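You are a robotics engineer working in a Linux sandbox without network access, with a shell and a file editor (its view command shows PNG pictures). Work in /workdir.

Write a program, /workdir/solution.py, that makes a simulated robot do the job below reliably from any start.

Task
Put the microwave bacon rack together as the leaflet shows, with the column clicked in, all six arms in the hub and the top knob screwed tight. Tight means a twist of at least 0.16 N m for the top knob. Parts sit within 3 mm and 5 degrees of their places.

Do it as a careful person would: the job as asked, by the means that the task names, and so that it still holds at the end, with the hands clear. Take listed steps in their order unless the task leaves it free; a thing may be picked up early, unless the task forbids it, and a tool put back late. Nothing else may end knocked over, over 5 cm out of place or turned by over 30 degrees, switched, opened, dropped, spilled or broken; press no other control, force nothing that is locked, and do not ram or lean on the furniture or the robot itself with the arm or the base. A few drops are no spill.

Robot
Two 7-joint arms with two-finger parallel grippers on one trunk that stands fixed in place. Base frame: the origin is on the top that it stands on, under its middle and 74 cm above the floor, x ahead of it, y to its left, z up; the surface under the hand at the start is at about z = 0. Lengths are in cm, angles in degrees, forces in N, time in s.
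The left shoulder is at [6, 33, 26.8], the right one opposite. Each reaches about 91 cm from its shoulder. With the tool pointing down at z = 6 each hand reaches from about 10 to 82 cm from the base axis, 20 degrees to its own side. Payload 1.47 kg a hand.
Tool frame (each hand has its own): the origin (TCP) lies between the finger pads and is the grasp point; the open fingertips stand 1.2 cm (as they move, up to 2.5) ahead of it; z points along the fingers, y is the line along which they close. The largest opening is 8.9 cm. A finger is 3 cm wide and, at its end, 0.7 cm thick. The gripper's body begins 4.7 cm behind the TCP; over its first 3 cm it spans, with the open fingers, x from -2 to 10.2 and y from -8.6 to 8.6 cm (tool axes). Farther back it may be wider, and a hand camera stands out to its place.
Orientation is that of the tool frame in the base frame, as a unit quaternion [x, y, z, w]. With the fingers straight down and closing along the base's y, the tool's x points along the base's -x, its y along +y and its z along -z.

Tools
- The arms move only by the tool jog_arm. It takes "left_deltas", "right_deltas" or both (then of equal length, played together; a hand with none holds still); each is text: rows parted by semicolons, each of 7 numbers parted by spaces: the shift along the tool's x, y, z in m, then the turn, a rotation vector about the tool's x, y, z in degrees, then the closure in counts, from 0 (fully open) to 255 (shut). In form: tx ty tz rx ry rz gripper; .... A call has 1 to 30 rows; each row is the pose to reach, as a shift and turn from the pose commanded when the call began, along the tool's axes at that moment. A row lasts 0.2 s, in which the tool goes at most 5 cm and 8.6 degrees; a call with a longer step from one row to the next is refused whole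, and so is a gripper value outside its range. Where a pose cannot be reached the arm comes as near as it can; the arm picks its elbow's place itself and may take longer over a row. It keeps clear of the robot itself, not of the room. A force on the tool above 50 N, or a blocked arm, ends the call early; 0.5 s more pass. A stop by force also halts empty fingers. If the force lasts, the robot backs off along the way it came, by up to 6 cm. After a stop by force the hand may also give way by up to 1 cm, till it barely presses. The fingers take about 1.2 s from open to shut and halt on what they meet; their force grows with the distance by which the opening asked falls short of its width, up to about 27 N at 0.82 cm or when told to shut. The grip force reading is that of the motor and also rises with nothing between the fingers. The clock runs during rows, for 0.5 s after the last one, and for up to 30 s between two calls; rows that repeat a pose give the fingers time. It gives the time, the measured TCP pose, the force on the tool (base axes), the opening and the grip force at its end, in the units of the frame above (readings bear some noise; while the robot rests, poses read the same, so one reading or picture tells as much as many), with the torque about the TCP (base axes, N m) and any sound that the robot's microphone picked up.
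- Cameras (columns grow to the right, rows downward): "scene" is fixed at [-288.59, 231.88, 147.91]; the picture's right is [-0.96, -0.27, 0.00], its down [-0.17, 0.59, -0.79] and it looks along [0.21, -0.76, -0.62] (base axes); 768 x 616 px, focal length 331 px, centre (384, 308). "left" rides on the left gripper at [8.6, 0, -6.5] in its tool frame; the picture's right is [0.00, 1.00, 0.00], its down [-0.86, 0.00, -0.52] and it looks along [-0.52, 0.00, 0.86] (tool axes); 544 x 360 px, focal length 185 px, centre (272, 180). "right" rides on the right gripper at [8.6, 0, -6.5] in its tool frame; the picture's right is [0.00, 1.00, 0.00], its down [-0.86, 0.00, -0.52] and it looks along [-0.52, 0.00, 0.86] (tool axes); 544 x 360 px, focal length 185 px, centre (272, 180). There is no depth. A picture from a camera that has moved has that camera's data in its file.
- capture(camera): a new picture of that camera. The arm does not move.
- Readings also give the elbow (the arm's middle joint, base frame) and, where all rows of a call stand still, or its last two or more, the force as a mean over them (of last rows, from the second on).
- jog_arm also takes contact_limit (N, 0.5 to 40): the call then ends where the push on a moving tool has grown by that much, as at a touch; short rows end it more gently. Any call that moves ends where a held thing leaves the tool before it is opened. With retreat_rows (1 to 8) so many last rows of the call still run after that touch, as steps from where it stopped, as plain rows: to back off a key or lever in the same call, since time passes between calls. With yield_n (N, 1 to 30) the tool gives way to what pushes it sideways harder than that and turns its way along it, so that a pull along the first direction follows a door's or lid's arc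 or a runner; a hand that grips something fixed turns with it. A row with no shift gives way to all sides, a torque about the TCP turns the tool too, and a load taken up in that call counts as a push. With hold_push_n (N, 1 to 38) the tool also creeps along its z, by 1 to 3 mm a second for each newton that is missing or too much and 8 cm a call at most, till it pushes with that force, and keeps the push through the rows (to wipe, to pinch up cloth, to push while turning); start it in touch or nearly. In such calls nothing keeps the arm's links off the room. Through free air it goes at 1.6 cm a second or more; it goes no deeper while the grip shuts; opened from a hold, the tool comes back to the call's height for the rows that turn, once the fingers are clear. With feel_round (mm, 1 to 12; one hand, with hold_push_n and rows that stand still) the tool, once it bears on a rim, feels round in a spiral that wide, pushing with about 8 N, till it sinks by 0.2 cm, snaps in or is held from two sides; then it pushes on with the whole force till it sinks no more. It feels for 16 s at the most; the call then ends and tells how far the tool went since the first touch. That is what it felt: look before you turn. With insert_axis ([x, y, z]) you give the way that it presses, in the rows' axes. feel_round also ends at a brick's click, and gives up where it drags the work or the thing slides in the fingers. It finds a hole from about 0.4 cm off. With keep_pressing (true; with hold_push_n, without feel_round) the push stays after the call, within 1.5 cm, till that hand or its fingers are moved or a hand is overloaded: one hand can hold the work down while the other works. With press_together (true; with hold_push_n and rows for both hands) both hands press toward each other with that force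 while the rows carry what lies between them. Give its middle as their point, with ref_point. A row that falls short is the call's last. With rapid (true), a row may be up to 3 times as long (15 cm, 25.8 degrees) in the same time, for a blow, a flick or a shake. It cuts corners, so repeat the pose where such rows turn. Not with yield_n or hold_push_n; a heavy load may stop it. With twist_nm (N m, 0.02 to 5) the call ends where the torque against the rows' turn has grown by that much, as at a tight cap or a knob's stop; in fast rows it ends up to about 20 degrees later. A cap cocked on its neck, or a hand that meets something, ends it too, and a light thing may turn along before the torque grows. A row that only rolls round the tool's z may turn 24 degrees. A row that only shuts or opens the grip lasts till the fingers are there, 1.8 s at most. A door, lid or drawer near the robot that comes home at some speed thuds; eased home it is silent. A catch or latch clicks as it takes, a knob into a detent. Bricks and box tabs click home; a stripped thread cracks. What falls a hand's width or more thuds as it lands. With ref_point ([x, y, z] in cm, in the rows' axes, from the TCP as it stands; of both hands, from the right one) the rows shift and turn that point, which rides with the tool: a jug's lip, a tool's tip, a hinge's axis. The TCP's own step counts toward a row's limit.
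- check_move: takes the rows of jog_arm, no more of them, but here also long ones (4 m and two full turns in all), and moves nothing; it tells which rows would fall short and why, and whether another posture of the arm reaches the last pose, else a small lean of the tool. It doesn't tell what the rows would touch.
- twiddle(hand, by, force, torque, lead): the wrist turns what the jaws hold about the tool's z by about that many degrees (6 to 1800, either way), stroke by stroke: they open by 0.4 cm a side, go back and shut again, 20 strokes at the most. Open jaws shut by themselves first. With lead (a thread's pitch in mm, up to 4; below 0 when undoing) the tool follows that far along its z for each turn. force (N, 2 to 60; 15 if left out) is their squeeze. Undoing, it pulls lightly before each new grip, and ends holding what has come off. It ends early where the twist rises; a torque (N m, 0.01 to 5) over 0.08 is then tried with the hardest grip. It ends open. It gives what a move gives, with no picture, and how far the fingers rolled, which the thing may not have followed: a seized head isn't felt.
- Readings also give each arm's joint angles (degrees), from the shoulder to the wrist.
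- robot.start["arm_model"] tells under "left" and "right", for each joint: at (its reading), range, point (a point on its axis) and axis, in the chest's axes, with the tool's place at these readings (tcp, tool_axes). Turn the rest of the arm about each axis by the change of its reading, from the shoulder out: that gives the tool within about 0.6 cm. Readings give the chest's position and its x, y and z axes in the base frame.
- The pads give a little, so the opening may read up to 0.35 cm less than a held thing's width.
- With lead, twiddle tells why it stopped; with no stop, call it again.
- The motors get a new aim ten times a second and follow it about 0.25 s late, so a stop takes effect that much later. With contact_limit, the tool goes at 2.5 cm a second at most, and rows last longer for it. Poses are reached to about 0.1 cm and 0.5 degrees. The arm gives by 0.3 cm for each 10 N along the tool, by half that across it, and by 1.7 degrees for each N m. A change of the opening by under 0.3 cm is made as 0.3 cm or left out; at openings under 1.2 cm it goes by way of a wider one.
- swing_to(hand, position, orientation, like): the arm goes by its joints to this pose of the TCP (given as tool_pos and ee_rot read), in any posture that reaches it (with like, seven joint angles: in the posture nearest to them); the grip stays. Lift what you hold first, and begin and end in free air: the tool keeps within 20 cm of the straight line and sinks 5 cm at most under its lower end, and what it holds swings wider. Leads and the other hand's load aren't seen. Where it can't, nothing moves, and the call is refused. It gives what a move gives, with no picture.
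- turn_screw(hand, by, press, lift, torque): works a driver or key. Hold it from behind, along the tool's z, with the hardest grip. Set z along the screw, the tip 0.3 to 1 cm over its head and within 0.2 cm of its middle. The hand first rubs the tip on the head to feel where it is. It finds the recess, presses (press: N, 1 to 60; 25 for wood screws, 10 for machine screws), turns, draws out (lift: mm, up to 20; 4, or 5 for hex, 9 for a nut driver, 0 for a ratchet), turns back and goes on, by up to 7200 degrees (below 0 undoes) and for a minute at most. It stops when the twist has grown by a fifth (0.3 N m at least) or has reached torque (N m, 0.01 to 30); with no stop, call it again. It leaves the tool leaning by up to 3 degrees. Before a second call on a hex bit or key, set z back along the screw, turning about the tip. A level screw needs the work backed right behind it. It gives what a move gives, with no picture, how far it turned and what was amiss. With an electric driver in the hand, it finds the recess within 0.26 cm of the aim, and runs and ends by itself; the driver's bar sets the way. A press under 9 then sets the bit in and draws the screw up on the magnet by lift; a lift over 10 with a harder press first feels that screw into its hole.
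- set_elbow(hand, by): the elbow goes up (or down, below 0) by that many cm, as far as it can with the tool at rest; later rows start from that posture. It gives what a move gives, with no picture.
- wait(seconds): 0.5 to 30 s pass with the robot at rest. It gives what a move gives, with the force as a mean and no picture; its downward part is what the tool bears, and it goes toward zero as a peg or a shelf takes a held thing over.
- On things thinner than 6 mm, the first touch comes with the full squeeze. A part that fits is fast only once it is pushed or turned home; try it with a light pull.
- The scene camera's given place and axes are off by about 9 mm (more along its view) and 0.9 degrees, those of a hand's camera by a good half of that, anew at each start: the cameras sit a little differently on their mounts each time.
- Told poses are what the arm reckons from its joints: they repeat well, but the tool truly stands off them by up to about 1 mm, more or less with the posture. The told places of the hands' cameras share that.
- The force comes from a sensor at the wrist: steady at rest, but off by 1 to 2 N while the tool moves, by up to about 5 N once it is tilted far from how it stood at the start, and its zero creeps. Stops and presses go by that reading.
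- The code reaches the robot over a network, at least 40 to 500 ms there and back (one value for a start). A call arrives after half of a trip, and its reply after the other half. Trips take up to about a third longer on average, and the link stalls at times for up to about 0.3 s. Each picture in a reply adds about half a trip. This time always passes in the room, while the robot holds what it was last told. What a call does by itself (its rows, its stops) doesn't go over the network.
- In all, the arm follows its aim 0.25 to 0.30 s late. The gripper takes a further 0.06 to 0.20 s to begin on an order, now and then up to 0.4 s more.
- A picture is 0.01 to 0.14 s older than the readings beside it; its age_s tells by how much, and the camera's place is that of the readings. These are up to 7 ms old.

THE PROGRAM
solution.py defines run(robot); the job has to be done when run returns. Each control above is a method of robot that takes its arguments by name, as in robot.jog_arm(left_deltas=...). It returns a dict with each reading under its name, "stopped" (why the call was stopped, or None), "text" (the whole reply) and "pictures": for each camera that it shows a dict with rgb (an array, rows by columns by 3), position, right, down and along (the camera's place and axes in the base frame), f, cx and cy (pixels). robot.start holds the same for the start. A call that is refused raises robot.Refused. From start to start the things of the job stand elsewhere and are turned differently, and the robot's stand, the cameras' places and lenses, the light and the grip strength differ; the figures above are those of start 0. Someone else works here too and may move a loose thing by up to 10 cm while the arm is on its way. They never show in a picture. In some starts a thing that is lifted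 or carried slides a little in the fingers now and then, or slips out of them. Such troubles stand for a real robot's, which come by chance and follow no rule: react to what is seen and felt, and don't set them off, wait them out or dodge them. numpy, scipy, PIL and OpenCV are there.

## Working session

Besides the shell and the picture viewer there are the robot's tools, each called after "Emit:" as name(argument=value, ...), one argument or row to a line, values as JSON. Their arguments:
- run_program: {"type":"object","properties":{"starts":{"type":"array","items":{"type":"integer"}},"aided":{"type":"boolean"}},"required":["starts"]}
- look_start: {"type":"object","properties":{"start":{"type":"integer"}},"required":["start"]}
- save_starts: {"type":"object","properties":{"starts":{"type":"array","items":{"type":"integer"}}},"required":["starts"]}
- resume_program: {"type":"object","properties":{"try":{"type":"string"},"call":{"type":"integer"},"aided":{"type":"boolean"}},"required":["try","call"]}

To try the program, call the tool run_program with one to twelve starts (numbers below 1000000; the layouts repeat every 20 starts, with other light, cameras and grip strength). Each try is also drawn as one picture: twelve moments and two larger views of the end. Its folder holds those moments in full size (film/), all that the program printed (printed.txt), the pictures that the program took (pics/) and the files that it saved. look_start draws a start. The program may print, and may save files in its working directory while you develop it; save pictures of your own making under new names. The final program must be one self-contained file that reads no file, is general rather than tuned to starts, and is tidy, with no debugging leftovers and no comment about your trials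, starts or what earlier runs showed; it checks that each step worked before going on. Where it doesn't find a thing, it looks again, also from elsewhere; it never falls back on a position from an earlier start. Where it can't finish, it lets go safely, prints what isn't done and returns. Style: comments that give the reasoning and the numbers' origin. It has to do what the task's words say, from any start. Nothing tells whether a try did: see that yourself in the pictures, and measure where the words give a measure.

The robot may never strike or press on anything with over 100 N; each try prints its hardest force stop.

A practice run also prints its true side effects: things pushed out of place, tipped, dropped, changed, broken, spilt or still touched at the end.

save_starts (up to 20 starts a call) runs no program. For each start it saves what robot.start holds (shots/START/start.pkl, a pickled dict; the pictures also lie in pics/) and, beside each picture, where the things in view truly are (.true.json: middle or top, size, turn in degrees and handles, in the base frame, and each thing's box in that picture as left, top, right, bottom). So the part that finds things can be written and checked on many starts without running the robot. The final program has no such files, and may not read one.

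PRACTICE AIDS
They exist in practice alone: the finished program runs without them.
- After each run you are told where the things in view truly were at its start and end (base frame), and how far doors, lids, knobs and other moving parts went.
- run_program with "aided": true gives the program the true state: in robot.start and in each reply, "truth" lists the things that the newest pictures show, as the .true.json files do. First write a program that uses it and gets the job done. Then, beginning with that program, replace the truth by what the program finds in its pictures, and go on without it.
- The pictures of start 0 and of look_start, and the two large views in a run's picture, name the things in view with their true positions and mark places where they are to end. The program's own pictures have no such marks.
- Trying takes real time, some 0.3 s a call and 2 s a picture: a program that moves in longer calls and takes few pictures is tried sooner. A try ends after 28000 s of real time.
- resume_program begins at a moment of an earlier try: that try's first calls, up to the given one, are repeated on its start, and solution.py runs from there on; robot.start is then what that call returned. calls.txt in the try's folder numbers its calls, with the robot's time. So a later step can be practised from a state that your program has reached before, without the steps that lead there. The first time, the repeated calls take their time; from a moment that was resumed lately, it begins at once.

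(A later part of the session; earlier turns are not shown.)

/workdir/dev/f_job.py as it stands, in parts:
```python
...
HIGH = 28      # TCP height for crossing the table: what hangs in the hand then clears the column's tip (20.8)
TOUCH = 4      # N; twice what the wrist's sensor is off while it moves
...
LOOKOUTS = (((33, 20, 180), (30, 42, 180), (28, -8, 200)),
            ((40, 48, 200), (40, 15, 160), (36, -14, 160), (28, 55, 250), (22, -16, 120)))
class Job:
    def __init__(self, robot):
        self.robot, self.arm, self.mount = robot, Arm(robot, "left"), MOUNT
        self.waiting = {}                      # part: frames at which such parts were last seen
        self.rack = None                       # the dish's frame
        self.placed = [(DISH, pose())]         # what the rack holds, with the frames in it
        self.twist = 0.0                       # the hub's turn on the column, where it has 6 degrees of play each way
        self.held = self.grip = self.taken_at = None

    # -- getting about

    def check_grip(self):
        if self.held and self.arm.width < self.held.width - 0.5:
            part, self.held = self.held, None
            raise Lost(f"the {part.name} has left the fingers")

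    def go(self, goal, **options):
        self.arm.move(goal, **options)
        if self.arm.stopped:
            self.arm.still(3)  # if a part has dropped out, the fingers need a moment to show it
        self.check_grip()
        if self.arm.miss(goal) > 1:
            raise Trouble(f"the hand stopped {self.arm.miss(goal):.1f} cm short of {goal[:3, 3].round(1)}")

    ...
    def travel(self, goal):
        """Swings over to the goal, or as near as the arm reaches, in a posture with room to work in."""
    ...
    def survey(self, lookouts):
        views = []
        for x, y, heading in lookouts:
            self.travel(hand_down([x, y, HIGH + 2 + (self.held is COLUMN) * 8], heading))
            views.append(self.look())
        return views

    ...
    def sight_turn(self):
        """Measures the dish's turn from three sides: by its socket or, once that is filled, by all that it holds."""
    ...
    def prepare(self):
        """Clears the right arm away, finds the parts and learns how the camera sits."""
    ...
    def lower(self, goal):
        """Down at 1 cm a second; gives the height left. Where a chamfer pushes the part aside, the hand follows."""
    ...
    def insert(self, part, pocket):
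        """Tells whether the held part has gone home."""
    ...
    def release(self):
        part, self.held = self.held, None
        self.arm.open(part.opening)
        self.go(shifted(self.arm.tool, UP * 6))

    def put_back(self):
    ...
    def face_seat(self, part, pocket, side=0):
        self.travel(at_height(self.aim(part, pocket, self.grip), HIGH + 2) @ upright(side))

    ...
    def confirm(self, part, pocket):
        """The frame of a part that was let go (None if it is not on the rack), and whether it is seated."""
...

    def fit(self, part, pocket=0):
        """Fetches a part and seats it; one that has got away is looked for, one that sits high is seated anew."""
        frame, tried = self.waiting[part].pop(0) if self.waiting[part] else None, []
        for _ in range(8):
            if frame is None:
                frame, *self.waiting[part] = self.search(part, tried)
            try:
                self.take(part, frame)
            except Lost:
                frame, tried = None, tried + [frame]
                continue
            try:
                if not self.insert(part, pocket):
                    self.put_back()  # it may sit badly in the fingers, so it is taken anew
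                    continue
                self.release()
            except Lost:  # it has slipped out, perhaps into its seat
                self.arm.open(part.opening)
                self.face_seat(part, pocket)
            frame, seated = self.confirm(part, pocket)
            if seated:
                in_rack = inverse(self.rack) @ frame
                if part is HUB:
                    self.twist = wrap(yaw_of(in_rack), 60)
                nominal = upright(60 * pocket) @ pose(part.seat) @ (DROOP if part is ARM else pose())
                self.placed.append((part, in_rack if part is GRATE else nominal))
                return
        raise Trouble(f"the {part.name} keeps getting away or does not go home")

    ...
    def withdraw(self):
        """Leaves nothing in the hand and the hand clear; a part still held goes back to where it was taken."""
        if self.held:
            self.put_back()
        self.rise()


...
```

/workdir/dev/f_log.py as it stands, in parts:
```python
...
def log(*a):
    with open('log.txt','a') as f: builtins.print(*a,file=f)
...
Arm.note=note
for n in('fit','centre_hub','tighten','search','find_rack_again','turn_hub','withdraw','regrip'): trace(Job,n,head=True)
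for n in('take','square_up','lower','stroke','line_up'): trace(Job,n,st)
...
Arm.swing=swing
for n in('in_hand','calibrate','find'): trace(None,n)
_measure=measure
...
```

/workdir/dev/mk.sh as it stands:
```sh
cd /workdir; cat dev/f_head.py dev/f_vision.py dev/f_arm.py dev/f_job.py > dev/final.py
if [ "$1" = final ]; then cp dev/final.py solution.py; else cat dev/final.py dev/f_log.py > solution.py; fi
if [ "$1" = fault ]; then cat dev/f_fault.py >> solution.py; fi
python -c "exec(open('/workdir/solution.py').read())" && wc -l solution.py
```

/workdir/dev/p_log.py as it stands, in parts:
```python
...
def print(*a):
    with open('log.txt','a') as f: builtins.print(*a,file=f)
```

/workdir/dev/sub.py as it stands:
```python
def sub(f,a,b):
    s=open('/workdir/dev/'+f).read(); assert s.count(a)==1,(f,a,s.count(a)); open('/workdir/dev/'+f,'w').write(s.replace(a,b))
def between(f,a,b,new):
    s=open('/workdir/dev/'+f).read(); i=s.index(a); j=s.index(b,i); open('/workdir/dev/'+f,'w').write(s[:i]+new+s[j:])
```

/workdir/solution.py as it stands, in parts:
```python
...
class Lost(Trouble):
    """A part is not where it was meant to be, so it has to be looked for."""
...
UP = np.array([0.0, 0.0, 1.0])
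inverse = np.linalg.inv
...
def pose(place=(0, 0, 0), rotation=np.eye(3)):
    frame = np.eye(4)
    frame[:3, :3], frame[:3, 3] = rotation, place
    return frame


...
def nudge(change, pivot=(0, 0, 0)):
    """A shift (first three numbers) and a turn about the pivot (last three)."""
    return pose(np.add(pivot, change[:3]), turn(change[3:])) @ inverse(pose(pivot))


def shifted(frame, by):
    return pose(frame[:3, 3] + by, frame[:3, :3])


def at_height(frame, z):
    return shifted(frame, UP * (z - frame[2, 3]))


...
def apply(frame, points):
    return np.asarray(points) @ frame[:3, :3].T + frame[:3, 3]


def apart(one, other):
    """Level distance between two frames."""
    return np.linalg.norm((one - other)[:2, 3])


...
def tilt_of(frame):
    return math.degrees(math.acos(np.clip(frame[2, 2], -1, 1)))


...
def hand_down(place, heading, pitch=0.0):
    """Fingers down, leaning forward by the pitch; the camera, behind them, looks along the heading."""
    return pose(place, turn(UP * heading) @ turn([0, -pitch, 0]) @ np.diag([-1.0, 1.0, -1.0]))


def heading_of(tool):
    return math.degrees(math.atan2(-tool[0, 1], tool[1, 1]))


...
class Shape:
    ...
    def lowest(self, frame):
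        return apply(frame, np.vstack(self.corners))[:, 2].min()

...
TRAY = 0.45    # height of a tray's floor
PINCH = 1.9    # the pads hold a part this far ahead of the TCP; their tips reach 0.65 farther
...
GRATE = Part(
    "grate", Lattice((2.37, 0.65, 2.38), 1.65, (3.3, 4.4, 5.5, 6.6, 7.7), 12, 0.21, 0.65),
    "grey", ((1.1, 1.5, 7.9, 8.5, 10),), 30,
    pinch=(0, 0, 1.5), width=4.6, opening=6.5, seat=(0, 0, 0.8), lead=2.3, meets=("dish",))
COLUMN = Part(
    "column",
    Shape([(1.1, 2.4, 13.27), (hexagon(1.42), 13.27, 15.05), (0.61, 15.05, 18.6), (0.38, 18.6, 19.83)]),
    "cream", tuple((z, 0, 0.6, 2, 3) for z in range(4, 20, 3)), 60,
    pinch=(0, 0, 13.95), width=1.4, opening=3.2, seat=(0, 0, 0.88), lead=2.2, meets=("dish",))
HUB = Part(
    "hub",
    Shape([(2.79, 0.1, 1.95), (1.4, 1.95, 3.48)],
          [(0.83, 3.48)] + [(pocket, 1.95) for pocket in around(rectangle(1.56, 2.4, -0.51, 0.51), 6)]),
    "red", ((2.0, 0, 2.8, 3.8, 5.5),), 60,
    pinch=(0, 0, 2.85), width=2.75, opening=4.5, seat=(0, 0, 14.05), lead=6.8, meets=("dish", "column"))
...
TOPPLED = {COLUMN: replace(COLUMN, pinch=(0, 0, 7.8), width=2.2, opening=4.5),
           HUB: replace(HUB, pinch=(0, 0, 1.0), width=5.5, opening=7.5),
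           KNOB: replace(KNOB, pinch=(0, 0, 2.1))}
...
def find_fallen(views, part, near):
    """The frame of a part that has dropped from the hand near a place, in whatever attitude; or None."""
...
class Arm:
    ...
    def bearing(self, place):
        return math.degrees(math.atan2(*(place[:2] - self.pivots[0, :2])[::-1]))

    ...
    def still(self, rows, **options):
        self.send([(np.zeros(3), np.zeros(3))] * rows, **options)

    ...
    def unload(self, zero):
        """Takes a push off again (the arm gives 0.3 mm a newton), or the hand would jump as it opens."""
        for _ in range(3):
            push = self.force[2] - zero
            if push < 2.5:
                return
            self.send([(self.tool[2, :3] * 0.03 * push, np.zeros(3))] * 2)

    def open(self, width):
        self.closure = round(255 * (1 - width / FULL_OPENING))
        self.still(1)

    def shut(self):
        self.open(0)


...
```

```bash
cd /workdir; export OMP_NUM_THREADS=1 OPENBLAS_NUM_THREADS=1; python - <<'E'
exec(open('dev/sub.py').read())
sub('f_job.py','''        self.held = self.grip = self.taken_at = None
''','''        self.held = self.grip = self.taken_at = None
        self.vacant = None                     # where the grate waited; from then on, room to set things down
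''')
sub('f_job.py','''    def fit(self, part, pocket=0):''','''    def stand_up(self, part, frame):
        """Picks up a fallen part and sets it down on the tray, with the hand laid over to undo its tilt.

        The hand lies level at the column's height, and over by 70 degrees at a small part's. It may
        lean 25 degrees the other way to begin with; a hub rights itself from what is then left.
        """
        arm, tilt, long = self.arm, tilt_of(frame), part is TOPPLED[COLUMN]
        over = min(tilt, 90 if long else 70)
        pinch = apply(frame, ((0, 0, 11.5) if tilt > 45 else COLUMN.pinch) if long else part.pinch)
        # The part's top points to the camera's side, which comes uppermost. Else the camera keeps off the rack.
        x, y, _ = -frame[:3, 2] if long or 20 < tilt < 160 else self.rack[:3, 3] - pinch
        tool = hand_down(pinch, math.degrees(math.atan2(y, x)), min(tilt - over, 25)) @ pose([0, 0, -PINCH])
        self.travel(at_height(tool, HIGH))
        arm.open(part.opening)
        self.go(tool, step=1, rest=0, contact_limit=2 * TOUCH)
        arm.shut()
        if arm.width < 1:
            raise Lost(f"the fingers did not close on the {part.name}")
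        self.held, self.grip, self.taken_at = replace(part, width=arm.width), inverse(arm.tool) @ frame, arm.tool
        self.go(shifted(arm.tool, 3 * (frame[:3, 2] if tilt < 45 else UP)))  # straight out of a holder
        heading = arm.bearing(self.vacant) + 80  # the wrist then lies to the left, away from rack and leaflet
        goal = hand_down(self.vacant, heading, -over)
        goal = shifted(goal, UP * (TRAY - part.shape.lowest(goal @ self.grip)))
        self.travel(at_height(hand_down(self.vacant, heading), HIGH))
        self.go(at_height(goal, HIGH))
        self.go(shifted(goal, UP * 2))
        zero = arm.force[2]
        self.lower(goal)
        arm.unload(zero)
        self.release()
        self.go(at_height(arm.tool, HIGH))
        self.go(hand_down(arm.tool[:3, 3], heading))

    def recover(self, part, near):
        """Sees to it that a part that has dropped near a place stands upright and clear of the rack."""
        for _ in range(5):
            frame = find_fallen(self.survey(sum(LOOKOUTS, ())), TOPPLED[part], near)
            # The column stands by itself only within 3 degrees; the others show a tilt less well.
            if frame is None or tilt_of(frame) < (2 if part is COLUMN else 8) and apart(frame, self.rack) > 11:
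                return
            with suppress(Lost):
                self.stand_up(TOPPLED[part], frame)
            near = self.arm.tool[:3, 3]

    def fit(self, part, pocket=0):''')
sub('f_job.py','''        self.go(shifted(self.arm.tool, UP * 6))
''','''        self.go(self.arm.tool @ pose([0, 0, -6]))
''')
sub('f_job.py','''            try:
                if not self.insert(part, pocket):''','''            try:
                dropped_at = None
                if not self.insert(part, pocket):''')
sub('f_job.py','''            except Lost:  # it has slipped out, perhaps into its seat
                self.arm.open(part.opening)
                self.face_seat(part, pocket)
            frame, seated = self.confirm(part, pocket)
            if seated:
                in_rack = inverse(self.rack) @ frame
''','''            except Lost:  # it has slipped out, perhaps into its seat
                dropped_at = self.arm.tool[:3, 3]
                self.arm.open(part.opening)
                self.face_seat(part, pocket)
            frame, seated = self.confirm(part, pocket)
            if frame is None and part in TOPPLED:
                self.recover(part, self.rack[:3, 3] if dropped_at is None else dropped_at)
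            if seated:
                in_rack = inverse(self.rack) @ frame
                if part is GRATE:
                    self.vacant = self.taken_at[:3, 3]
''')
s=open('dev/f_log.py').read()
s=s.replace("'withdraw','regrip')","'withdraw','regrip','stand_up','recover')").replace("('in_hand','calibrate','find')","('in_hand','calibrate','find','find_fallen')")
open('dev/f_log.py','w').write(s)
E
cat > dev/f_drop.py <<'E'

def run(robot):
    job=Job(robot);job.prepare();arm=job.arm
    rng=np.random.default_rng(int(abs(robot.start['pictures']['left']['rgb'].astype(float).sum()))%100000)
    job.fit(GRATE);job.sight_turn();old=Job.line_up;done=set()
    def truth(name):
        r=robot.capture(camera='scene').get('truth') or []
        log('TRUTH',[(t['centre'],t['tilt']) for t in r if name in t['name']])
    def line_up(self,part,pocket):
        if part not in done and part in DROP:
            done.add(part);p=arm.tool[:3,3].copy()
            if part is COLUMN:
                job.go(shifted(arm.tool,UP*rng.uniform(6,12)));job.go(shifted(arm.tool,[*rng.normal(0,.8,2),0])@nudge([0,0,0,*rng.normal(0,2,2),0]))
            else:
                place=np.array([p[0]+rng.uniform(-2,3),job.vacant[1]+rng.uniform(-2,4),0]);h=arm.bearing(place)+rng.uniform(75,100)
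                job.travel(hand_down(place+UP*HIGH,h));job.go(hand_down(place+UP*HIGH,h,-90));job.go(hand_down(place+UP*20,h,-rng.uniform(110,125)))
            arm.open(part.opening+1);arm.still(8);job.go(hand_down(arm.tool[:3,3]*[1,1,0]+UP*HIGH,heading_of(arm.tool)));arm.shut();truth(part.name);job.check_grip()
        return old(self,part,pocket)
    Job.line_up=line_up
    _g=Job.check_grip
    def cg(self):
        if self.arm.closure==255: _g(self)
    Job.check_grip=cg
    try:
        job.fit(COLUMN);job.fit(HUB);print('both in')
    except (Trouble,robot.Refused) as e: print('no',e)
    job.withdraw()
DROP=(COLUMN,HUB)
E
sh dev/mk.sh; cat dev/f_drop.py >> solution.py
```

```text
1442 solution.py
```

Emit:
run_program(
  starts=[1,4,7],
  aided=true,
)

```text
start 1: the program ran to its end; ended at 775 s after 432 calls; force stops 1, the hardest at 50 N; side effects: none; picture: runs/034_start1/film.png
truly, at the start (base frame, cm): drip dish middle [33.2, 19.9, 1.5], turned -81.0 degrees; round grate middle [31.1, 53.7, 1.7], turned -90.0 degrees; rack hub middle [25.5, 39.7, 2.2], turned -90.0 degrees; rack arm middle [36.7, -18.5, 2.1], turned -81.0 degrees; rack arm middle [32.8, -19.2, 2.1], turned -81.0 degrees; rack arm middle [28.8, -19.8, 2.1], turned -81.0 degrees; splatter shield middle [24.5, -6.0, 2.5], turned -81.0 degrees; rack column middle [36.0, 39.0, 10.4], turned -90.0 degrees; bacon rack leaflet middle [56.4, 31.5, 13.3], turned -90.0 degrees; second bacon rack tray middle [25.3, -10.6, 1.0], turned -81.0 degrees
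truly, at the end (base frame, cm): drip dish middle [33.2, 19.9, 1.5], turned -81.0 degrees; round grate middle [33.2, 20.0, 2.0], turned -172.0 degrees; rack hub middle [33.2, 19.8, 15.8], turned -81.0 degrees; splatter shield middle [24.5, -6.0, 2.5], turned -81.0 degrees; rack column middle [33.2, 19.9, 10.8], turned -21.0 degrees; bacon rack leaflet middle [56.4, 31.5, 13.3], turned -90.0 degrees; first bacon rack tray middle [27.7, 48.6, 1.3], turned -90.0 degrees; second bacon rack tray middle [25.3, -10.6, 1.0], turned -81.0 degrees
both in

start 4: the program ran to its end; ended at 360 s after 153 calls; force stops 0; side effects: none; picture: runs/034_start4/film.png
truly, at the start (base frame, cm): drip dish middle [26.5, 24.6, 1.5], turned 104.0 degrees; round grate middle [36.1, 58.7, 1.7], turned -90.0 degrees; rack hub middle [30.5, 44.7, 2.2], turned -90.0 degrees; rack arm middle [43.1, -16.9, 2.1], turned -85.0 degrees; rack arm middle [39.1, -17.2, 2.1], turned -85.0 degrees; rack arm middle [35.1, -17.5, 2.1], turned -85.0 degrees; rack arm middle [31.1, -17.8, 2.1], turned -85.0 degrees; rack arm middle [27.1, -18.1, 2.1], turned -85.0 degrees; splatter shield middle [32.0, -3.4, 2.5], turned -85.0 degrees; rack column middle [41.0, 44.0, 10.4], turned -90.0 degrees; second bacon rack tray middle [32.3, -8.0, 1.0], turned -85.0 degrees; bacon rack leaflet middle [61.0, 36.5, 13.3], turned -92.0 degrees; first bacon rack tray middle [32.5, 53.5, 1.3], turned -90.0 degrees
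truly, at the end (base frame, cm): drip dish middle [26.5, 24.6, 1.5], turned 104.0 degrees; round grate middle [26.6, 24.5, 2.0], turned -167.0 degrees; rack hub middle [30.5, 44.7, 2.2], turned -90.0 degrees; rack arm middle [43.1, -16.9, 2.1], turned -85.0 degrees; rack arm middle [39.1, -17.2, 2.1], turned -85.0 degrees; rack arm middle [35.1, -17.5, 2.1], turned -85.0 degrees; rack arm middle [31.1, -17.8, 2.1], turned -85.0 degrees; rack arm middle [27.1, -18.1, 2.1], turned -85.0 degrees; rack arm middle [23.1, -18.4, 2.1], turned -85.0 degrees; splatter shield middle [32.0, -3.4, 2.5], turned -85.0 degrees; rack column middle [50.4, 51.0, 1.1], turned -6.0 degrees; top knob middle [23.3, 51.5, 1.8], turned -90.0 degrees; bacon rack leaflet middle [61.3, 36.4, 13.3], turned -92.0 degrees; first bacon rack tray middle [32.5, 53.5, 1.3], turned -90.0 degrees
no the hand stopped 2.2 cm short of [50.5 52.4  3.1]

start 7: the program ran to its end; ended at 572 s after 308 calls; force stops 0; side effects: none; picture: runs/034_start7/film.png
truly, at the start (base frame, cm): drip dish middle [36.2, 22.7, 1.5], turned -176.0 degrees; round grate middle [34.6, 56.1, 1.6], turned -83.0 degrees; rack hub middle [30.7, 41.5, 2.1], turned -83.0 degrees; rack arm middle [40.2, -18.1, 2.1], turned -103.0 degrees; rack arm middle [36.3, -17.2, 2.1], turned -103.0 degrees; rack arm middle [32.4, -16.3, 2.1], turned -103.0 degrees; rack arm middle [28.5, -15.4, 2.1], turned -103.0 degrees; splatter shield middle [33.7, -1.9, 2.5], turned -103.0 degrees; rack column middle [41.2, 42.1, 10.4], turned -83.0 degrees; bacon rack leaflet middle [60.0, 24.9, 13.3], turned -90.0 degrees; second bacon rack tray middle [32.6, -6.4, 1.0], turned -103.0 degrees; first bacon rack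 tray middle [31.6, 50.5, 1.3], turned -83.0 degrees
truly, at the end (base frame, cm): drip dish middle [36.2, 22.7, 1.5], turned -176.0 degrees; round grate middle [36.3, 22.6, 2.0], turned -145.0 degrees; rack hub middle [36.2, 22.7, 15.8], turned 125.0 degrees; rack arm middle [32.4, -16.3, 2.1], turned -103.0 degrees; rack arm middle [28.5, -15.4, 2.1], turned -103.0 degrees; rack arm middle [24.6, -14.5, 2.1], turned -103.0 degrees; rack arm middle [20.7, -13.6, 2.1], turned -103.0 degrees; splatter shield middle [33.7, -1.9, 2.5], turned -103.0 degrees; rack column middle [36.2, 22.7, 10.8], turned 124.0 degrees; top knob middle [22.7, 47.4, 1.8], turned -83.0 degrees; bacon rack leaflet middle [60.0, 24.9, 13.3], turned -90.0 degrees; first bacon rack tray middle [31.6, 50.5, 1.3], turned -83.0 degrees; second bacon rack tray middle [32.6, -6.4, 1.0], turned -103.0 degrees
both in
```

```bash
cd /workdir; ls dev; ls runs | tail -20; wc -l dev/f_*.py
```

```text
ba.py
base.py
cal.pkl
cnt.py
ds.py
dv.py
e1.py
e10.py
e11.py
e12.py
e2.py
e3.py
e4.py
e5.py
e6.py
e7.py
e8.py
e9.py
f_arm.py
f_drop.py
f_fault.py
f_head.py
f_job.py
f_log.py
f_vision.py
final.py
fits.py
geo.py
kin.py
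lay.py
lay2.py
layouts.pkl
m.py
m0.png
m1.png
m2.png
m3.png
mk.sh
mont.py
o.png
o2.png
o_arm.png
o_column.png
o_grate.png
o_hub.png
o_knob.png
o_shield.png
odd.py
ov.py
p_log.py
p_motion.py
p_parts.py
p_vision.py
q1.py
q10.py
q11.py
q12.py
q13.py
q14.py
q15.py
q16.py
q2.py
q3.py
q4.py
q5.py
q6.py
q7.py
q8.py
q9.py
r1.py
r10.py
r11.py
r12.py
r13.py
r14.py
r15.py
r2.py
r3.py
r4.py
r5.py
r6.py
r7.py
r8.py
r9.py
s1.py
s10.py
s11.py
s12.py
s13.py
s14.py
s15.py
s16.py
s17.py
s18.py
s19.py
s2.py
s20.py
s21.py
s22.py
s23.py
s24.py
s25.py
s26.py
s27.py
s28.py
s29.py
s3.py
s30.py
s31.py
s32.py
s33.py
s4.py
s5.py
s6.py
s7.py
s8.py
s9.py
st1.py
sub.py
t1.py
top.py
vis.py
032_start80
032_start82
032_start84
032_start86
032_start87
032_start88
032_start89
032_start90
032_start91
033_start0
033_start1
033_start15
033_start16
033_start2
033_start4
033_start6
033_start7
034_start1
034_start4
034_start7
  166 dev/f_arm.py
   28 dev/f_drop.py
   34 dev/f_fault.py
  300 dev/f_head.py
  584 dev/f_job.py
   82 dev/f_log.py
  310 dev/f_vision.py
 1504 total
```

```bash
cd /workdir; cat dev/f_job.py
```

```text
# ---------------------------------------------------------------- the job

HIGH = 28      # TCP height for crossing the table: what hangs in the hand then clears the column's tip (20.8)
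TOUCH = 4      # N; twice what the wrist's sensor is off while it moves
SLIDE = 0.8    # a part that stops less than this over its seat has only slid in the fingers; every rim lies higher
SURE = 0.35    # a fit under this is what chance edges give
TIGHT = 0.27   # N m: the 0.16 asked for, the thread's friction (0.03) and a margin for the sensor
# Places (x, y, heading) from which the camera, 30 cm up, takes in the table; then others, from other sides.
LOOKOUTS = (((33, 20, 180), (30, 42, 180), (28, -8, 200)),
            ((40, 48, 200), (40, 15, 160), (36, -14, 160), (28, 55, 250), (22, -16, 120)))


class Job:
    def __init__(self, robot):
        self.robot, self.arm, self.mount = robot, Arm(robot, "left"), MOUNT
        self.waiting = {}                      # part: frames at which such parts were last seen
        self.rack = None                       # the dish's frame
        self.placed = [(DISH, pose())]         # what the rack holds, with the frames in it
        self.twist = 0.0                       # the hub's turn on the column, where it has 6 degrees of play each way
        self.held = self.grip = self.taken_at = None
        self.vacant = None                     # where the grate waited; from then on, room to set things down

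    # -- getting about

    def check_grip(self):
        if self.held and self.arm.width < self.held.width - 0.5:
            part, self.held = self.held, None
            raise Lost(f"the {part.name} has left the fingers")

    def go(self, goal, **options):
        self.arm.move(goal, **options)
        if self.arm.stopped:
            self.arm.still(3)  # if a part has dropped out, the fingers need a moment to show it
        self.check_grip()
        if self.arm.miss(goal) > 1:
            raise Trouble(f"the hand stopped {self.arm.miss(goal):.1f} cm short of {goal[:3, 3].round(1)}")

    def rise(self):
        """Up to the crossing height. Beyond 64 cm the arm reaches that high only by drawing in."""
        arm = self.arm
        if arm.tool[2, 3] < HIGH - 1:
            beyond = max(0, arm.reach(arm.tool[:3, 3]) - 64)
            if beyond and arm.tool[2, 3] < 11:
                self.go(at_height(arm.tool, 11))
            self.go(shifted(at_height(arm.tool, HIGH), -beyond * turn(UP * arm.bearing(arm.tool[:3, 3]))[:, 0]))

    def travel(self, goal):
        """Swings over to the goal, or as near as the arm reaches, in a posture with room to work in."""
        arm = self.arm
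        self.rise()
        for short in range(0, 16, 2):
            near = shifted(goal, -short * turn(UP * arm.bearing(goal[:3, 3]))[:, 0])
            joints = arm.posture(near)
            if joints is not None:
                arm.swing_level(joints, near)
                return self.go(near)
        raise Trouble(f"the arm does not reach {goal[:3, 3].round(1)}")

    def look(self):
        picture = self.robot.capture(camera="left")["pictures"]["left"]
        view = View(picture, self.arm.tool, self.arm.width, self.mount)
        if self.held:
            view.blockers.append((self.held.shape, view.tool @ self.grip))
        return view

    def survey(self, lookouts):
        views = []
        for x, y, heading in lookouts:
            self.travel(hand_down([x, y, HIGH + 2 + (self.held is COLUMN) * 8], heading))
            views.append(self.look())
        return views

    def search(self, part, tried=()):
        """The frames of such parts on the table; places that were tried in vain count only in the second round."""
        for number, lookouts in enumerate(2 * LOOKOUTS):
            frames = [frame for frame in find(self.survey(lookouts), part, (6 if part is ARM else 1) + len(tried))
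                      if number > 1 or all(apart(frame, place) > 1.5 for place in tried)]
            if frames:
                return frames
        raise Trouble(f"no {part.name} is to be seen standing on the table")

    # -- the rack

    def members(self, wanted):
        return [(part.shape, upright(self.twist * (part in (HUB, ARM))) @ frame)
                for part, frame in self.placed if wanted(part.name)]

    def blockers(self, wanted):
        return [(shape, self.rack @ frame) for shape, frame in self.members(wanted)]

    def sight_rack(self, view, names, span):
        """Measures the rack by the parts named, with the others in the way; tells whether they were there."""
        known = view.blockers
        view.blockers = known + self.blockers(lambda name: name not in names)
        by_hub = names == ARM.meets
        frame, fit = measure([view], Group(self.members(lambda name: name in names)), self.rack, span,
                             about(8, 1) if by_hub else [0])
        view.blockers = known
        if fit < SURE or apart(frame, self.rack) > 1:
            return False
        self.twist += by_hub * yaw_of(inverse(self.rack) @ frame)
        self.rack = upright(yaw_of(self.rack), frame[:3, 3])
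        return True

    def sight_turn(self):
        """Measures the dish's turn from three sides: by its socket or, once that is filled, by all that it holds."""
        arm, place, slips = self.arm, self.rack[:3, 3], []
        empty = all(part in (DISH, GRATE) for part, _ in self.placed)
        shape = SOCKET if empty else Group(self.members(lambda name: True))
        period = 360 if any(part is ARM for part, _ in self.placed) else 60
        z = max(16, (6 if empty else 24) + (self.grip[2, 3] if self.held else 3))
        self.travel(hand_down(place + UP * max(z, HIGH), arm.easy_heading(place)))
        for side in (-80, 0, 80):  # the hand stands back, so that a held part does not hide the middle
            self.go(hand_down(place + UP * z, arm.easy_heading(place) + side) @ pose([-3 * bool(self.held), 0, 0]))
            view = self.look()
            dish, fit = measure([view], RIM, self.rack, 0.8)
            if fit > SURE:
                seen, _ = measure([view], shape, dish, 0.2, about(period / 2, 3))
                seen, _ = refine([view], shape, seen, (0.3, 0.3, 0, 0, 0, 100))
                slips.append(yaw_of(inverse(self.rack) @ seen))
        if slips:  # else it has gone, which the next look for its place will show
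            self.rack = self.rack @ upright(slips[0] + np.median(wrap(np.array(slips) - slips[0], period)))
            if self.placed[-1][0] is GRATE:  # from now on its spokes serve as the mark of the dish's turn
                self.placed[-1] = GRATE, self.sight_grate(view)

    def sight_grate(self, view):
        """The grate's frame in the rack."""
        view.blockers += self.blockers(lambda name: name != "grate")
        seen, _ = measure([view], GRATE.shape, self.rack @ dict(self.placed)[GRATE], 0.3, about(15, 1))
        return inverse(self.rack) @ seen

    def find_rack_again(self):
        self.rack = upright(yaw_of(self.rack), self.search(DISH)[0][:3, 3])
        if self.held is not GRATE:  # which hides the socket and fits at any turn
            self.sight_turn()

    def seat(self, part, pocket=0):
        return self.rack @ upright(60 * pocket + self.twist * (part is ARM)) @ pose(part.seat)

    # -- the steps

    def prepare(self):
        """Clears the right arm away, finds the parts and learns how the camera sits."""
        right = Arm(self.robot, "right")
        right.swing([12, -10, 0, 110, 0, 60, -90])  # up over its own side first, then out
        right.swing([30, -10, 0, 40, 0, 60, -90])
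        if right.stopped:
            raise Trouble("the right arm could not be moved out of the way")
        for lookouts in 2 * LOOKOUTS:
            views = self.survey(lookouts)
            (dish, score), = spot(views, DISH, 1)  # by colour alone: outlines don't fit until the mount is known
            if score > 0.3:
                self.rack = dish
                close = self.circle(dish)
                in_sight = [view for view in views if len(view.edges(RIM, dish)[0]) > 60]
                change, self.rack, fit = calibrate(close + in_sight, dish)
                if fit > 0.2:  # the arm's errors leave 0.4 or more; a dish moved between two pictures, under 0.1
                    self.mount = MOUNT @ change
                    for view in views:
                        view.camera = view.tool @ self.mount
                    self.waiting = {part: find(views, part, 6 if part is ARM else 1)
                                    for part in (GRATE, COLUMN, HUB, ARM, SHIELD, KNOB)}
                    return
        raise Trouble("the dish is not to be seen")

    def circle(self, dish):
        """Pictures of the dish from all sides and from two heights, which tell the mount's shift from its tilt."""
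        place, views = dish[:3, 3], []
        for z, side in ((HIGH, -120), (16, -120), (HIGH, 120), (16, 120), (16, 0)):
            goal = hand_down(place + UP * z, self.arm.easy_heading(place) + side)
            (self.travel if z == HIGH else self.go)(goal)
            views.append(self.look())
        return views

    def grasp(self, part, frame):
        """The tool's frame for taking a part."""
        arm, place = self.arm, apply(frame, part.pinch)
        heading = arm.easy_heading(place)
        if part is ARM:
            heading = yaw_of(frame)  # the camera then looks at the peg
        if part is COLUMN:
            heading += wrap(yaw_of(frame) + 30 - heading, 60)  # the pads on two flats
        # Low down, the elbow can't fold enough to bring the wrist within 23.5 cm of the shoulder: the hand leans.
        # The grate is also set down low, so it needs the lean there too.
        reach = min(arm.reach(place), arm.reach(self.rack[:3, 3]) if part is GRATE else math.inf)
        lean = max(0, 23.5 - reach) / WRIST * (place[2] < 8)
        tool = hand_down(place + UP * 1.5 * lean, heading, math.degrees(math.asin(lean)))  # a tip's corner dips by 1.5
        return shifted(tool, -PINCH * tool[:3, 2])

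    def approach(self, part, frame):
        """Closes in on a part, looking again at each stage; gives its frame and the last picture."""
        high = True
        for _ in range(6):
            goal = self.grasp(part, frame)
            if high:
                try:
                    self.travel(at_height(goal, max(HIGH, frame[2, 3] + 12)))
                except (Trouble, self.robot.Refused) as trouble:
                    raise Lost(f"the hand does not get over the {part.name}") from trouble
                self.arm.open(part.opening)
            else:
                self.go(shifted(goal, UP * (8 if part is COLUMN else 5)))  # the tips just over the part
            view = self.look()
            seen, fit = measure([view], part.shape, frame, 3, all_yaws(part))
            if not view.shows(part, seen, fit):
                raise Lost(f"the {part.name} is no longer at {frame[:2, 3].round(1)}")
            if not high:
                seen = facing([view], seen)[0] if part is ARM else seen
                if apart(self.grasp(part, seen), goal) < 0.5:
                    return seen, view
            high, frame = abs(wrap(yaw_of(seen) - yaw_of(frame))) > 90, seen  # to turn round, the hand goes up again
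        raise Lost(f"the {part.name} does not keep its place")

    def close_on(self, part, frame):
        """From just over a part, down round it; then the fingers shut."""
        goal = self.grasp(part, frame)
        self.go(shifted(goal, UP * 0.3), contact_limit=2 * TOUCH, rest=0)
        self.arm.settle(goal)
        self.arm.shut()

    def take(self, part, frame):
        """Grips a part and measures how it sits in the fingers."""
        arm = self.arm
        frame, above = self.approach(part, frame)
        self.close_on(part, frame)
        if part is COLUMN:
            self.square_up()
        if abs(arm.width - part.width) > 0.4:
            arm.open(part.opening)
            raise Lost(f"the fingers did not close on the {part.name}")
        # The pads have centred the part and turned its flats to them; it still stands at its known height.
        if part in (ARM, COLUMN):
            frame = frame @ upright(wrap(heading_of(arm.tool) + 30 * (part is COLUMN) - yaw_of(frame), 60))
        view = self.look()
        seen, _ = measure([view], part.shape, frame, 0.3, about(5, 1) if part in (GRATE, HUB) else [0])
        if part is ARM:  # in one view, an error in the hand's height (up to 3 mm) looks like a shift along the arm
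            both, _ = refine([above, view], ARM.shape, frame, (0.5, 0.5, 0.5, 0, 0, 0))
            seen = both @ pose([0, (inverse(both) @ seen)[1, 3], 0])
        self.held, self.grip, self.taken_at = part, inverse(arm.tool) @ seen, arm.tool

    def square_up(self):
        """The column's hexagon is too faint to give its turn well; held on its corners, it reads too wide."""
        arm, way = self.arm, 1
        for _ in range(4):
            before = arm.width
            if not COLUMN.width + 0.05 < before < 1.8:
                break
            arm.open(2.4)
            off = 30 - math.degrees(math.acos(min(1, before / (COLUMN.width / math.cos(math.pi / 6)))))
            arm.roll(way * min(off, 15), 5)
            arm.shut()
            way *= -1 if arm.width > before - 0.02 else 1

    def aim(self, part, pocket, held):
        """The tool's frame with the held part in its seat; of the part's like turns, the easiest for the wrist."""
        seat = self.seat(part, pocket)
        if part is not ARM:
            wanted = wrap(self.arm.easy_heading(seat[:3, 3]) - heading_of(seat @ inverse(held)))
            seat = seat @ upright(wanted - (wrap(wanted, part.period) if part.period else 0))
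        return seat @ inverse(held)

    def look_past(self, part, span):
        """One picture of both the held part and the rack: the part's frame in the tool's, or None if the rack has gone."""
        view = self.look()
        view.blockers.pop()
        held = in_hand(view, part, self.grip)
        view.blockers.append((part.shape, view.tool @ held))
        return held if self.sight_rack(view, part.meets, span) else None

    def line_up(self, part, pocket):
        """Brings the held part just over its seat and gives the tool's frame for it seated."""
        for _ in range(3):
            goal = self.aim(part, pocket, self.grip)
            self.travel(at_height(goal, max(HIGH, goal[2, 3] + part.lead + 3)))
            held = self.look_past(part, 3)
            if held is not None:
                self.go(shifted(self.aim(part, pocket, held), UP * (part.lead + 1.2)))
                held = self.look_past(part, 0.4)
            if held is not None:
                goal = self.aim(part, pocket, held)
                self.arm.settle(shifted(goal, UP * (part.lead + 0.3)))
                return goal
            self.find_rack_again()
        raise Trouble("the rack is not to be made out")

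    def lower(self, goal):
        """Down at 1 cm a second; gives the height left. Where a chamfer pushes the part aside, the hand follows."""
        arm, zero = self.arm, self.arm.force
        for _ in range(6):
            arm.move(at_height(arm.tool, goal[2, 3] - SLIDE), step=0.2, rest=0, contact_limit=TOUCH)
            self.check_grip()
            if arm.tool[2, 3] < goal[2, 3] + 0.3:
                break
            arm.press(1.5 * TOUCH, 4)
            *aside, push = arm.force - zero
            if math.hypot(*aside) > 1:
                arm.move(shifted(arm.tool, 0.07 * np.r_[aside, 0] / math.hypot(*aside)))
            elif push > TOUCH:
                break
        return arm.tool[2, 3] - goal[2, 3]

    def insert(self, part, pocket):
        """Tells whether the held part has gone home."""
        arm = self.arm
        for attempt in range(4):
            goal = self.line_up(part, pocket)
            zero, arm.clicked = arm.force[2], False
            left = self.lower(goal)
            if attempt and left > SLIDE:  # a second look did not help either
                arm.press(2 * TOUCH, 5, feel_round=3)
                arm.unload(zero)
                left = self.lower(goal)
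            home = -0.65 < left < SLIDE  # if it sinks deeper, there is nothing under it
            if home and part is COLUMN:
                for newtons in (24, 30, 36):  # push fits take up to 30 N
                    if not arm.clicked:
                        arm.press(newtons, 8)
                home = arm.clicked
            arm.unload(zero)
            if home:
                return True
            self.go(at_height(arm.tool, goal[2, 3] + part.lead + 1.2))
            if part in (COLUMN, HUB):  # their hexagons may be turned against their seats
                self.sight_turn()
        return False

    def release(self):
        part, self.held = self.held, None
        self.arm.open(part.opening)
        self.go(self.arm.tool @ pose([0, 0, -6]))

    def put_back(self):
        self.travel(at_height(self.taken_at, HIGH))
        self.go(shifted(self.taken_at, UP * 4))
        self.lower(self.taken_at)
        self.release()

    def face_seat(self, part, pocket, side=0):
        self.travel(at_height(self.aim(part, pocket, self.grip), HIGH + 2) @ upright(side))

    def inspect(self, part, pocket):
        """The part's frame on the line over its seat and its height there; or None twice if it is not there."""
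        view = self.look()
        if not (part is not ARM and self.sight_rack(view, ("dish",), 0.6) or self.sight_rack(view, part.meets, 0.6)):
            self.find_rack_again()
            self.face_seat(part, pocket)
            view = self.look()
            self.sight_rack(view, part.meets, 0.6)
        view.blockers += self.blockers(lambda name: name == "column")
        seat = self.seat(part, pocket) @ (DROOP if part is ARM else pose())
        yaws = about(8, 1) if part in (GRATE, HUB) else [0]
        frame = scan([view], part.shape, turned(seat, yaws), grid([0], [0], np.arange(-0.1, part.lead + 0.3, 0.05)))
        frame, fit = refine([view], part.shape, frame, (0.1, 0.1, 0.4, 0, 0, 3 * (len(yaws) > 1)))
        return (frame, frame[2, 3] - seat[2, 3]) if view.shows(part, frame, fit) else (None, None)

    def regrip(self, part, frame):
        """Grips a part that stands in the rack."""
        self.go(shifted(self.grasp(part, frame), UP * 6))
        self.arm.open(part.opening)
        self.close_on(part, frame)

    def confirm(self, part, pocket):
        """The frame of a part that was let go (None if it is not on the rack), and whether it is seated."""
        arm = self.arm
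        for side in (60, -60, 0) if part is ARM else (0, 60, -60):  # end on, an arm's height is hard to read
            if side:
                self.face_seat(part, pocket, side)
            frame, height = self.inspect(part, pocket)
            if frame is None:
                continue
            seated = arm.clicked if part is COLUMN else height < 0.3  # seen from above, a column's height is vague
            if seated or part is COLUMN or part is not ARM and height > SLIDE:
                return frame, seated
            self.regrip(part, frame)  # it has entered its seat; pulling an arm out again would lift the hub along
            zero = arm.force[2]
            arm.press(2 * TOUCH, 6)
            arm.unload(zero)
            arm.open(part.opening)
        if frame is None:
            return None, False
        raise Trouble(f"the {part.name} stays {height:.1f} cm over its seat")

    def stand_up(self, part, frame):
        """Picks up a fallen part and sets it down on the tray, with the hand laid over to undo its tilt.

        The hand lies level at the column's height, and over by 70 degrees at a small part's. It may
        lean 25 degrees the other way to begin with; a hub rights itself from what is then left.
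        """
        arm, tilt, long = self.arm, tilt_of(frame), part is TOPPLED[COLUMN]
        over = min(tilt, 90 if long else 70)
        pinch = apply(frame, ((0, 0, 11.5) if tilt > 45 else COLUMN.pinch) if long else part.pinch)
        # The part's top points to the camera's side, which comes uppermost. Else the camera keeps off the rack.
        x, y, _ = -frame[:3, 2] if long or 20 < tilt < 160 else self.rack[:3, 3] - pinch
        tool = hand_down(pinch, math.degrees(math.atan2(y, x)), min(tilt - over, 25)) @ pose([0, 0, -PINCH])
        self.travel(at_height(tool, HIGH))
        arm.open(part.opening)
        self.go(tool, step=1, rest=0, contact_limit=2 * TOUCH)
        arm.shut()
        if arm.width < 1:
            raise Lost(f"the fingers did not close on the {part.name}")
        self.held, self.grip, self.taken_at = replace(part, width=arm.width), inverse(arm.tool) @ frame, arm.tool
        self.go(shifted(arm.tool, 3 * (frame[:3, 2] if tilt < 45 else UP)))  # straight out of a holder
        heading = arm.bearing(self.vacant) + 80  # the wrist then lies to the left, away from rack and leaflet
        goal = hand_down(self.vacant, heading, -over)
        goal = shifted(goal, UP * (TRAY - part.shape.lowest(goal @ self.grip)))
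        self.travel(at_height(hand_down(self.vacant, heading), HIGH))
        self.go(at_height(goal, HIGH))
        self.go(shifted(goal, UP * 2))
        zero = arm.force[2]
        self.lower(goal)
        arm.unload(zero)
        self.release()
        self.go(at_height(arm.tool, HIGH))
        self.go(hand_down(arm.tool[:3, 3], heading))

    def recover(self, part, near):
        """Sees to it that a part that has dropped near a place stands upright and clear of the rack."""
        for _ in range(5):
            frame = find_fallen(self.survey(sum(LOOKOUTS, ())), TOPPLED[part], near)
            # The column stands by itself only within 3 degrees; the others show a tilt less well.
            if frame is None or tilt_of(frame) < (2 if part is COLUMN else 8) and apart(frame, self.rack) > 11:
                return
            with suppress(Lost):
                self.stand_up(TOPPLED[part], frame)
            near = self.arm.tool[:3, 3]

    def fit(self, part, pocket=0):
        """Fetches a part and seats it; one that has got away is looked for, one that sits high is seated anew."""
        frame, tried = self.waiting[part].pop(0) if self.waiting[part] else None, []
        for _ in range(8):
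            if frame is None:
                frame, *self.waiting[part] = self.search(part, tried)
            try:
                self.take(part, frame)
            except Lost:
                frame, tried = None, tried + [frame]
                continue
            try:
                dropped_at = None
                if not self.insert(part, pocket):
                    self.put_back()  # it may sit badly in the fingers, so it is taken anew
                    continue
                self.release()
            except Lost:  # it has slipped out, perhaps into its seat
                dropped_at = self.arm.tool[:3, 3]
                self.arm.open(part.opening)
                self.face_seat(part, pocket)
            frame, seated = self.confirm(part, pocket)
            if frame is None and part in TOPPLED:
                self.recover(part, self.rack[:3, 3] if dropped_at is None else dropped_at)
            if seated:
                in_rack = inverse(self.rack) @ frame
                if part is GRATE:
                    self.vacant = self.taken_at[:3, 3]
                if part is HUB:
                    self.twist = wrap(yaw_of(in_rack), 60)
                nominal = upright(60 * pocket) @ pose(part.seat) @ (DROOP if part is ARM else pose())
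                self.placed.append((part, in_rack if part is GRATE else nominal))
                return
        raise Trouble(f"the {part.name} keeps getting away or does not go home")

    def centre_hub(self):
        """Putting the arms in turns the hub within its play; 3.5 degrees would shift an arm's middle by 3 mm."""
        arm = self.arm
        for attempt in range(4):
            place = self.rack[:3, 3]
            self.travel(hand_down(place + UP * HIGH, arm.easy_heading(place)))
            view = self.look()
            if not self.sight_rack(view, ARM.meets, 3):
                self.find_rack_again()
                continue
            for part, frame in self.placed:
                if part is ARM:
                    coloured, area = view.paint(ARM, self.rack @ upright(self.twist) @ frame)
                    if coloured < 0.4 * area:
                        raise Trouble("an arm has come out of the hub")
            # The dish may have been turned too. The grate's spokes show that, if only to 2 degrees.
            slip = yaw_of(inverse(dict(self.placed)[GRATE]) @ self.sight_grate(view))
            if abs(slip) > 2.5:
                self.rack, self.twist = self.rack @ upright(slip), self.twist - slip
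            if abs(self.twist) < 0.8 + 0.4 * attempt:
                return
            pocket = round(wrap(arm.easy_heading(place) - yaw_of(self.rack)) / 60)
            self.turn_hub(self.seat(ARM, pocket) @ DROOP)
        raise Trouble(f"the hub stays turned by {self.twist:.0f} degrees")

    def turn_hub(self, handle):
        arm = self.arm
        self.regrip(ARM, handle)
        arm.settle(self.rack @ upright(-self.twist) @ inverse(self.rack) @ arm.tool)
        arm.open(ARM.opening)
        self.twist = 0.0

    def sight_knob(self):
        place = self.rack[:3, 3]
        self.travel(hand_down(place + UP * 30, self.arm.easy_heading(place)))
        view = self.look()
        if not self.sight_rack(view, KNOB.meets, 3):
            self.find_rack_again()
            return None
        frame = scan([view], KNOB.shape, [self.seat(KNOB)], grid([0], [0], np.arange(-1.2, 0.6, 0.05)))
        frame, fit = refine([view], KNOB.shape, frame, (0.05, 0.05, 0.4, 0, 0, 0))
        if fit < SURE:
            raise Trouble("the knob has come off the column")
        return frame

    def stroke(self, z, sense, step):
        """Grips the knob at this height and turns it by 300 degrees or till it resists; tells whether it is tight.

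        The push of 12 N keeps the dish from turning along and lets the hand follow the thread.
        """
        arm, place = self.arm, self.rack[:3, 3]
        start = hand_down(place + UP * z, arm.easy_heading(place) + 150 * sense)
        for part_way in (0, 150 * sense):  # by way of the middle, as the wrist can't go round the back
            self.go(hand_down(place + UP * max(z, min(arm.tool[2, 3], z + 6)), arm.easy_heading(place) + part_way), rest=0)
        arm.settle(start)
        zero = arm.force[2]
        arm.shut()
        if abs(arm.width - KNOB.width) > 0.4:
            arm.open(KNOB.opening)
            raise Trouble("the fingers did not close on the knob")
        arm.still(3, hold_push_n=12)
        idle = arm.torque[2]
        arm.roll(300 * sense, step, hold_push_n=12, **({"twist_nm": 0.12} if sense > 0 else {}))
        if arm.stopped and sense > 0:
            for _ in range(20):  # it stiffens by about 0.05 N m in each of these steps
                if arm.torque[2] - idle > TIGHT:
                    break
                arm.roll(4, 2, hold_push_n=12)
        tight = arm.torque[2] - idle > TIGHT
        arm.unload(zero)
        arm.open(KNOB.opening)
        return tight

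    def tighten(self):
        grip_height = KNOB.pinch[2] + PINCH + 0.05
        for _ in range(4):
            knob = self.sight_knob()
            if knob is None:
                continue
            z = min(knob[2, 3], KNOB.seat[2]) + grip_height
            bottom = KNOB.seat[2] - THREAD + grip_height
            for _ in range(10):
                near_end = z < bottom + 0.25  # slower then, as the stop comes 0.25 s late
                tight = self.stroke(z, 1, 12 if near_end else 23)
                if tight:
                    break
                z = max(bottom, z - LEAD * 300 / 360)
            knob = self.sight_knob()
            if tight and knob is not None:
                if knob[2, 3] < KNOB.seat[2] - THREAD + 0.35:
                    return
                for _ in range(2):  # tight but high: it has run on askew, so it is undone and started anew
                    self.stroke(z, -1, 12)
        raise Trouble("the knob does not come tight on the shield")

    def withdraw(self):
        """Leaves nothing in the hand and the hand clear; a part still held goes back to where it was taken."""
        if self.held:
            self.put_back()
        self.rise()


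def run(robot):
    job = Job(robot)
    steps = [("finding the parts", job.prepare)]
    steps += [("the grate", partial(job.fit, GRATE)), ("measuring the socket", job.sight_turn)]
    steps += [(f"the {part.name}", partial(job.fit, part)) for part in (COLUMN, HUB)]
    # Opposite pockets follow each other, as the loose hub would tip under arms on one side.
    steps += [(f"arm {k + 1}", partial(job.fit, ARM, pocket)) for k, pocket in enumerate((0, 3, 1, 4, 2, 5))]
    steps += [("centring the hub", job.centre_hub)]
    steps += [(f"the {part.name}", partial(job.fit, part)) for part in (SHIELD, KNOB)]
    steps += [("tightening the knob", job.tighten)]
    try:
        while steps:
            steps[0][1]()
            steps.pop(0)
        print("The rack is together and the knob is tight.")
    except (Trouble, robot.Refused) as trouble:
        print(f"Stopped: {trouble}. Not done: {', '.join(name for name, _ in steps)}.")
    try:
        job.withdraw()
    except (Trouble, robot.Refused) as trouble:
        print(f"The hand could not be taken clear: {trouble}.")
```

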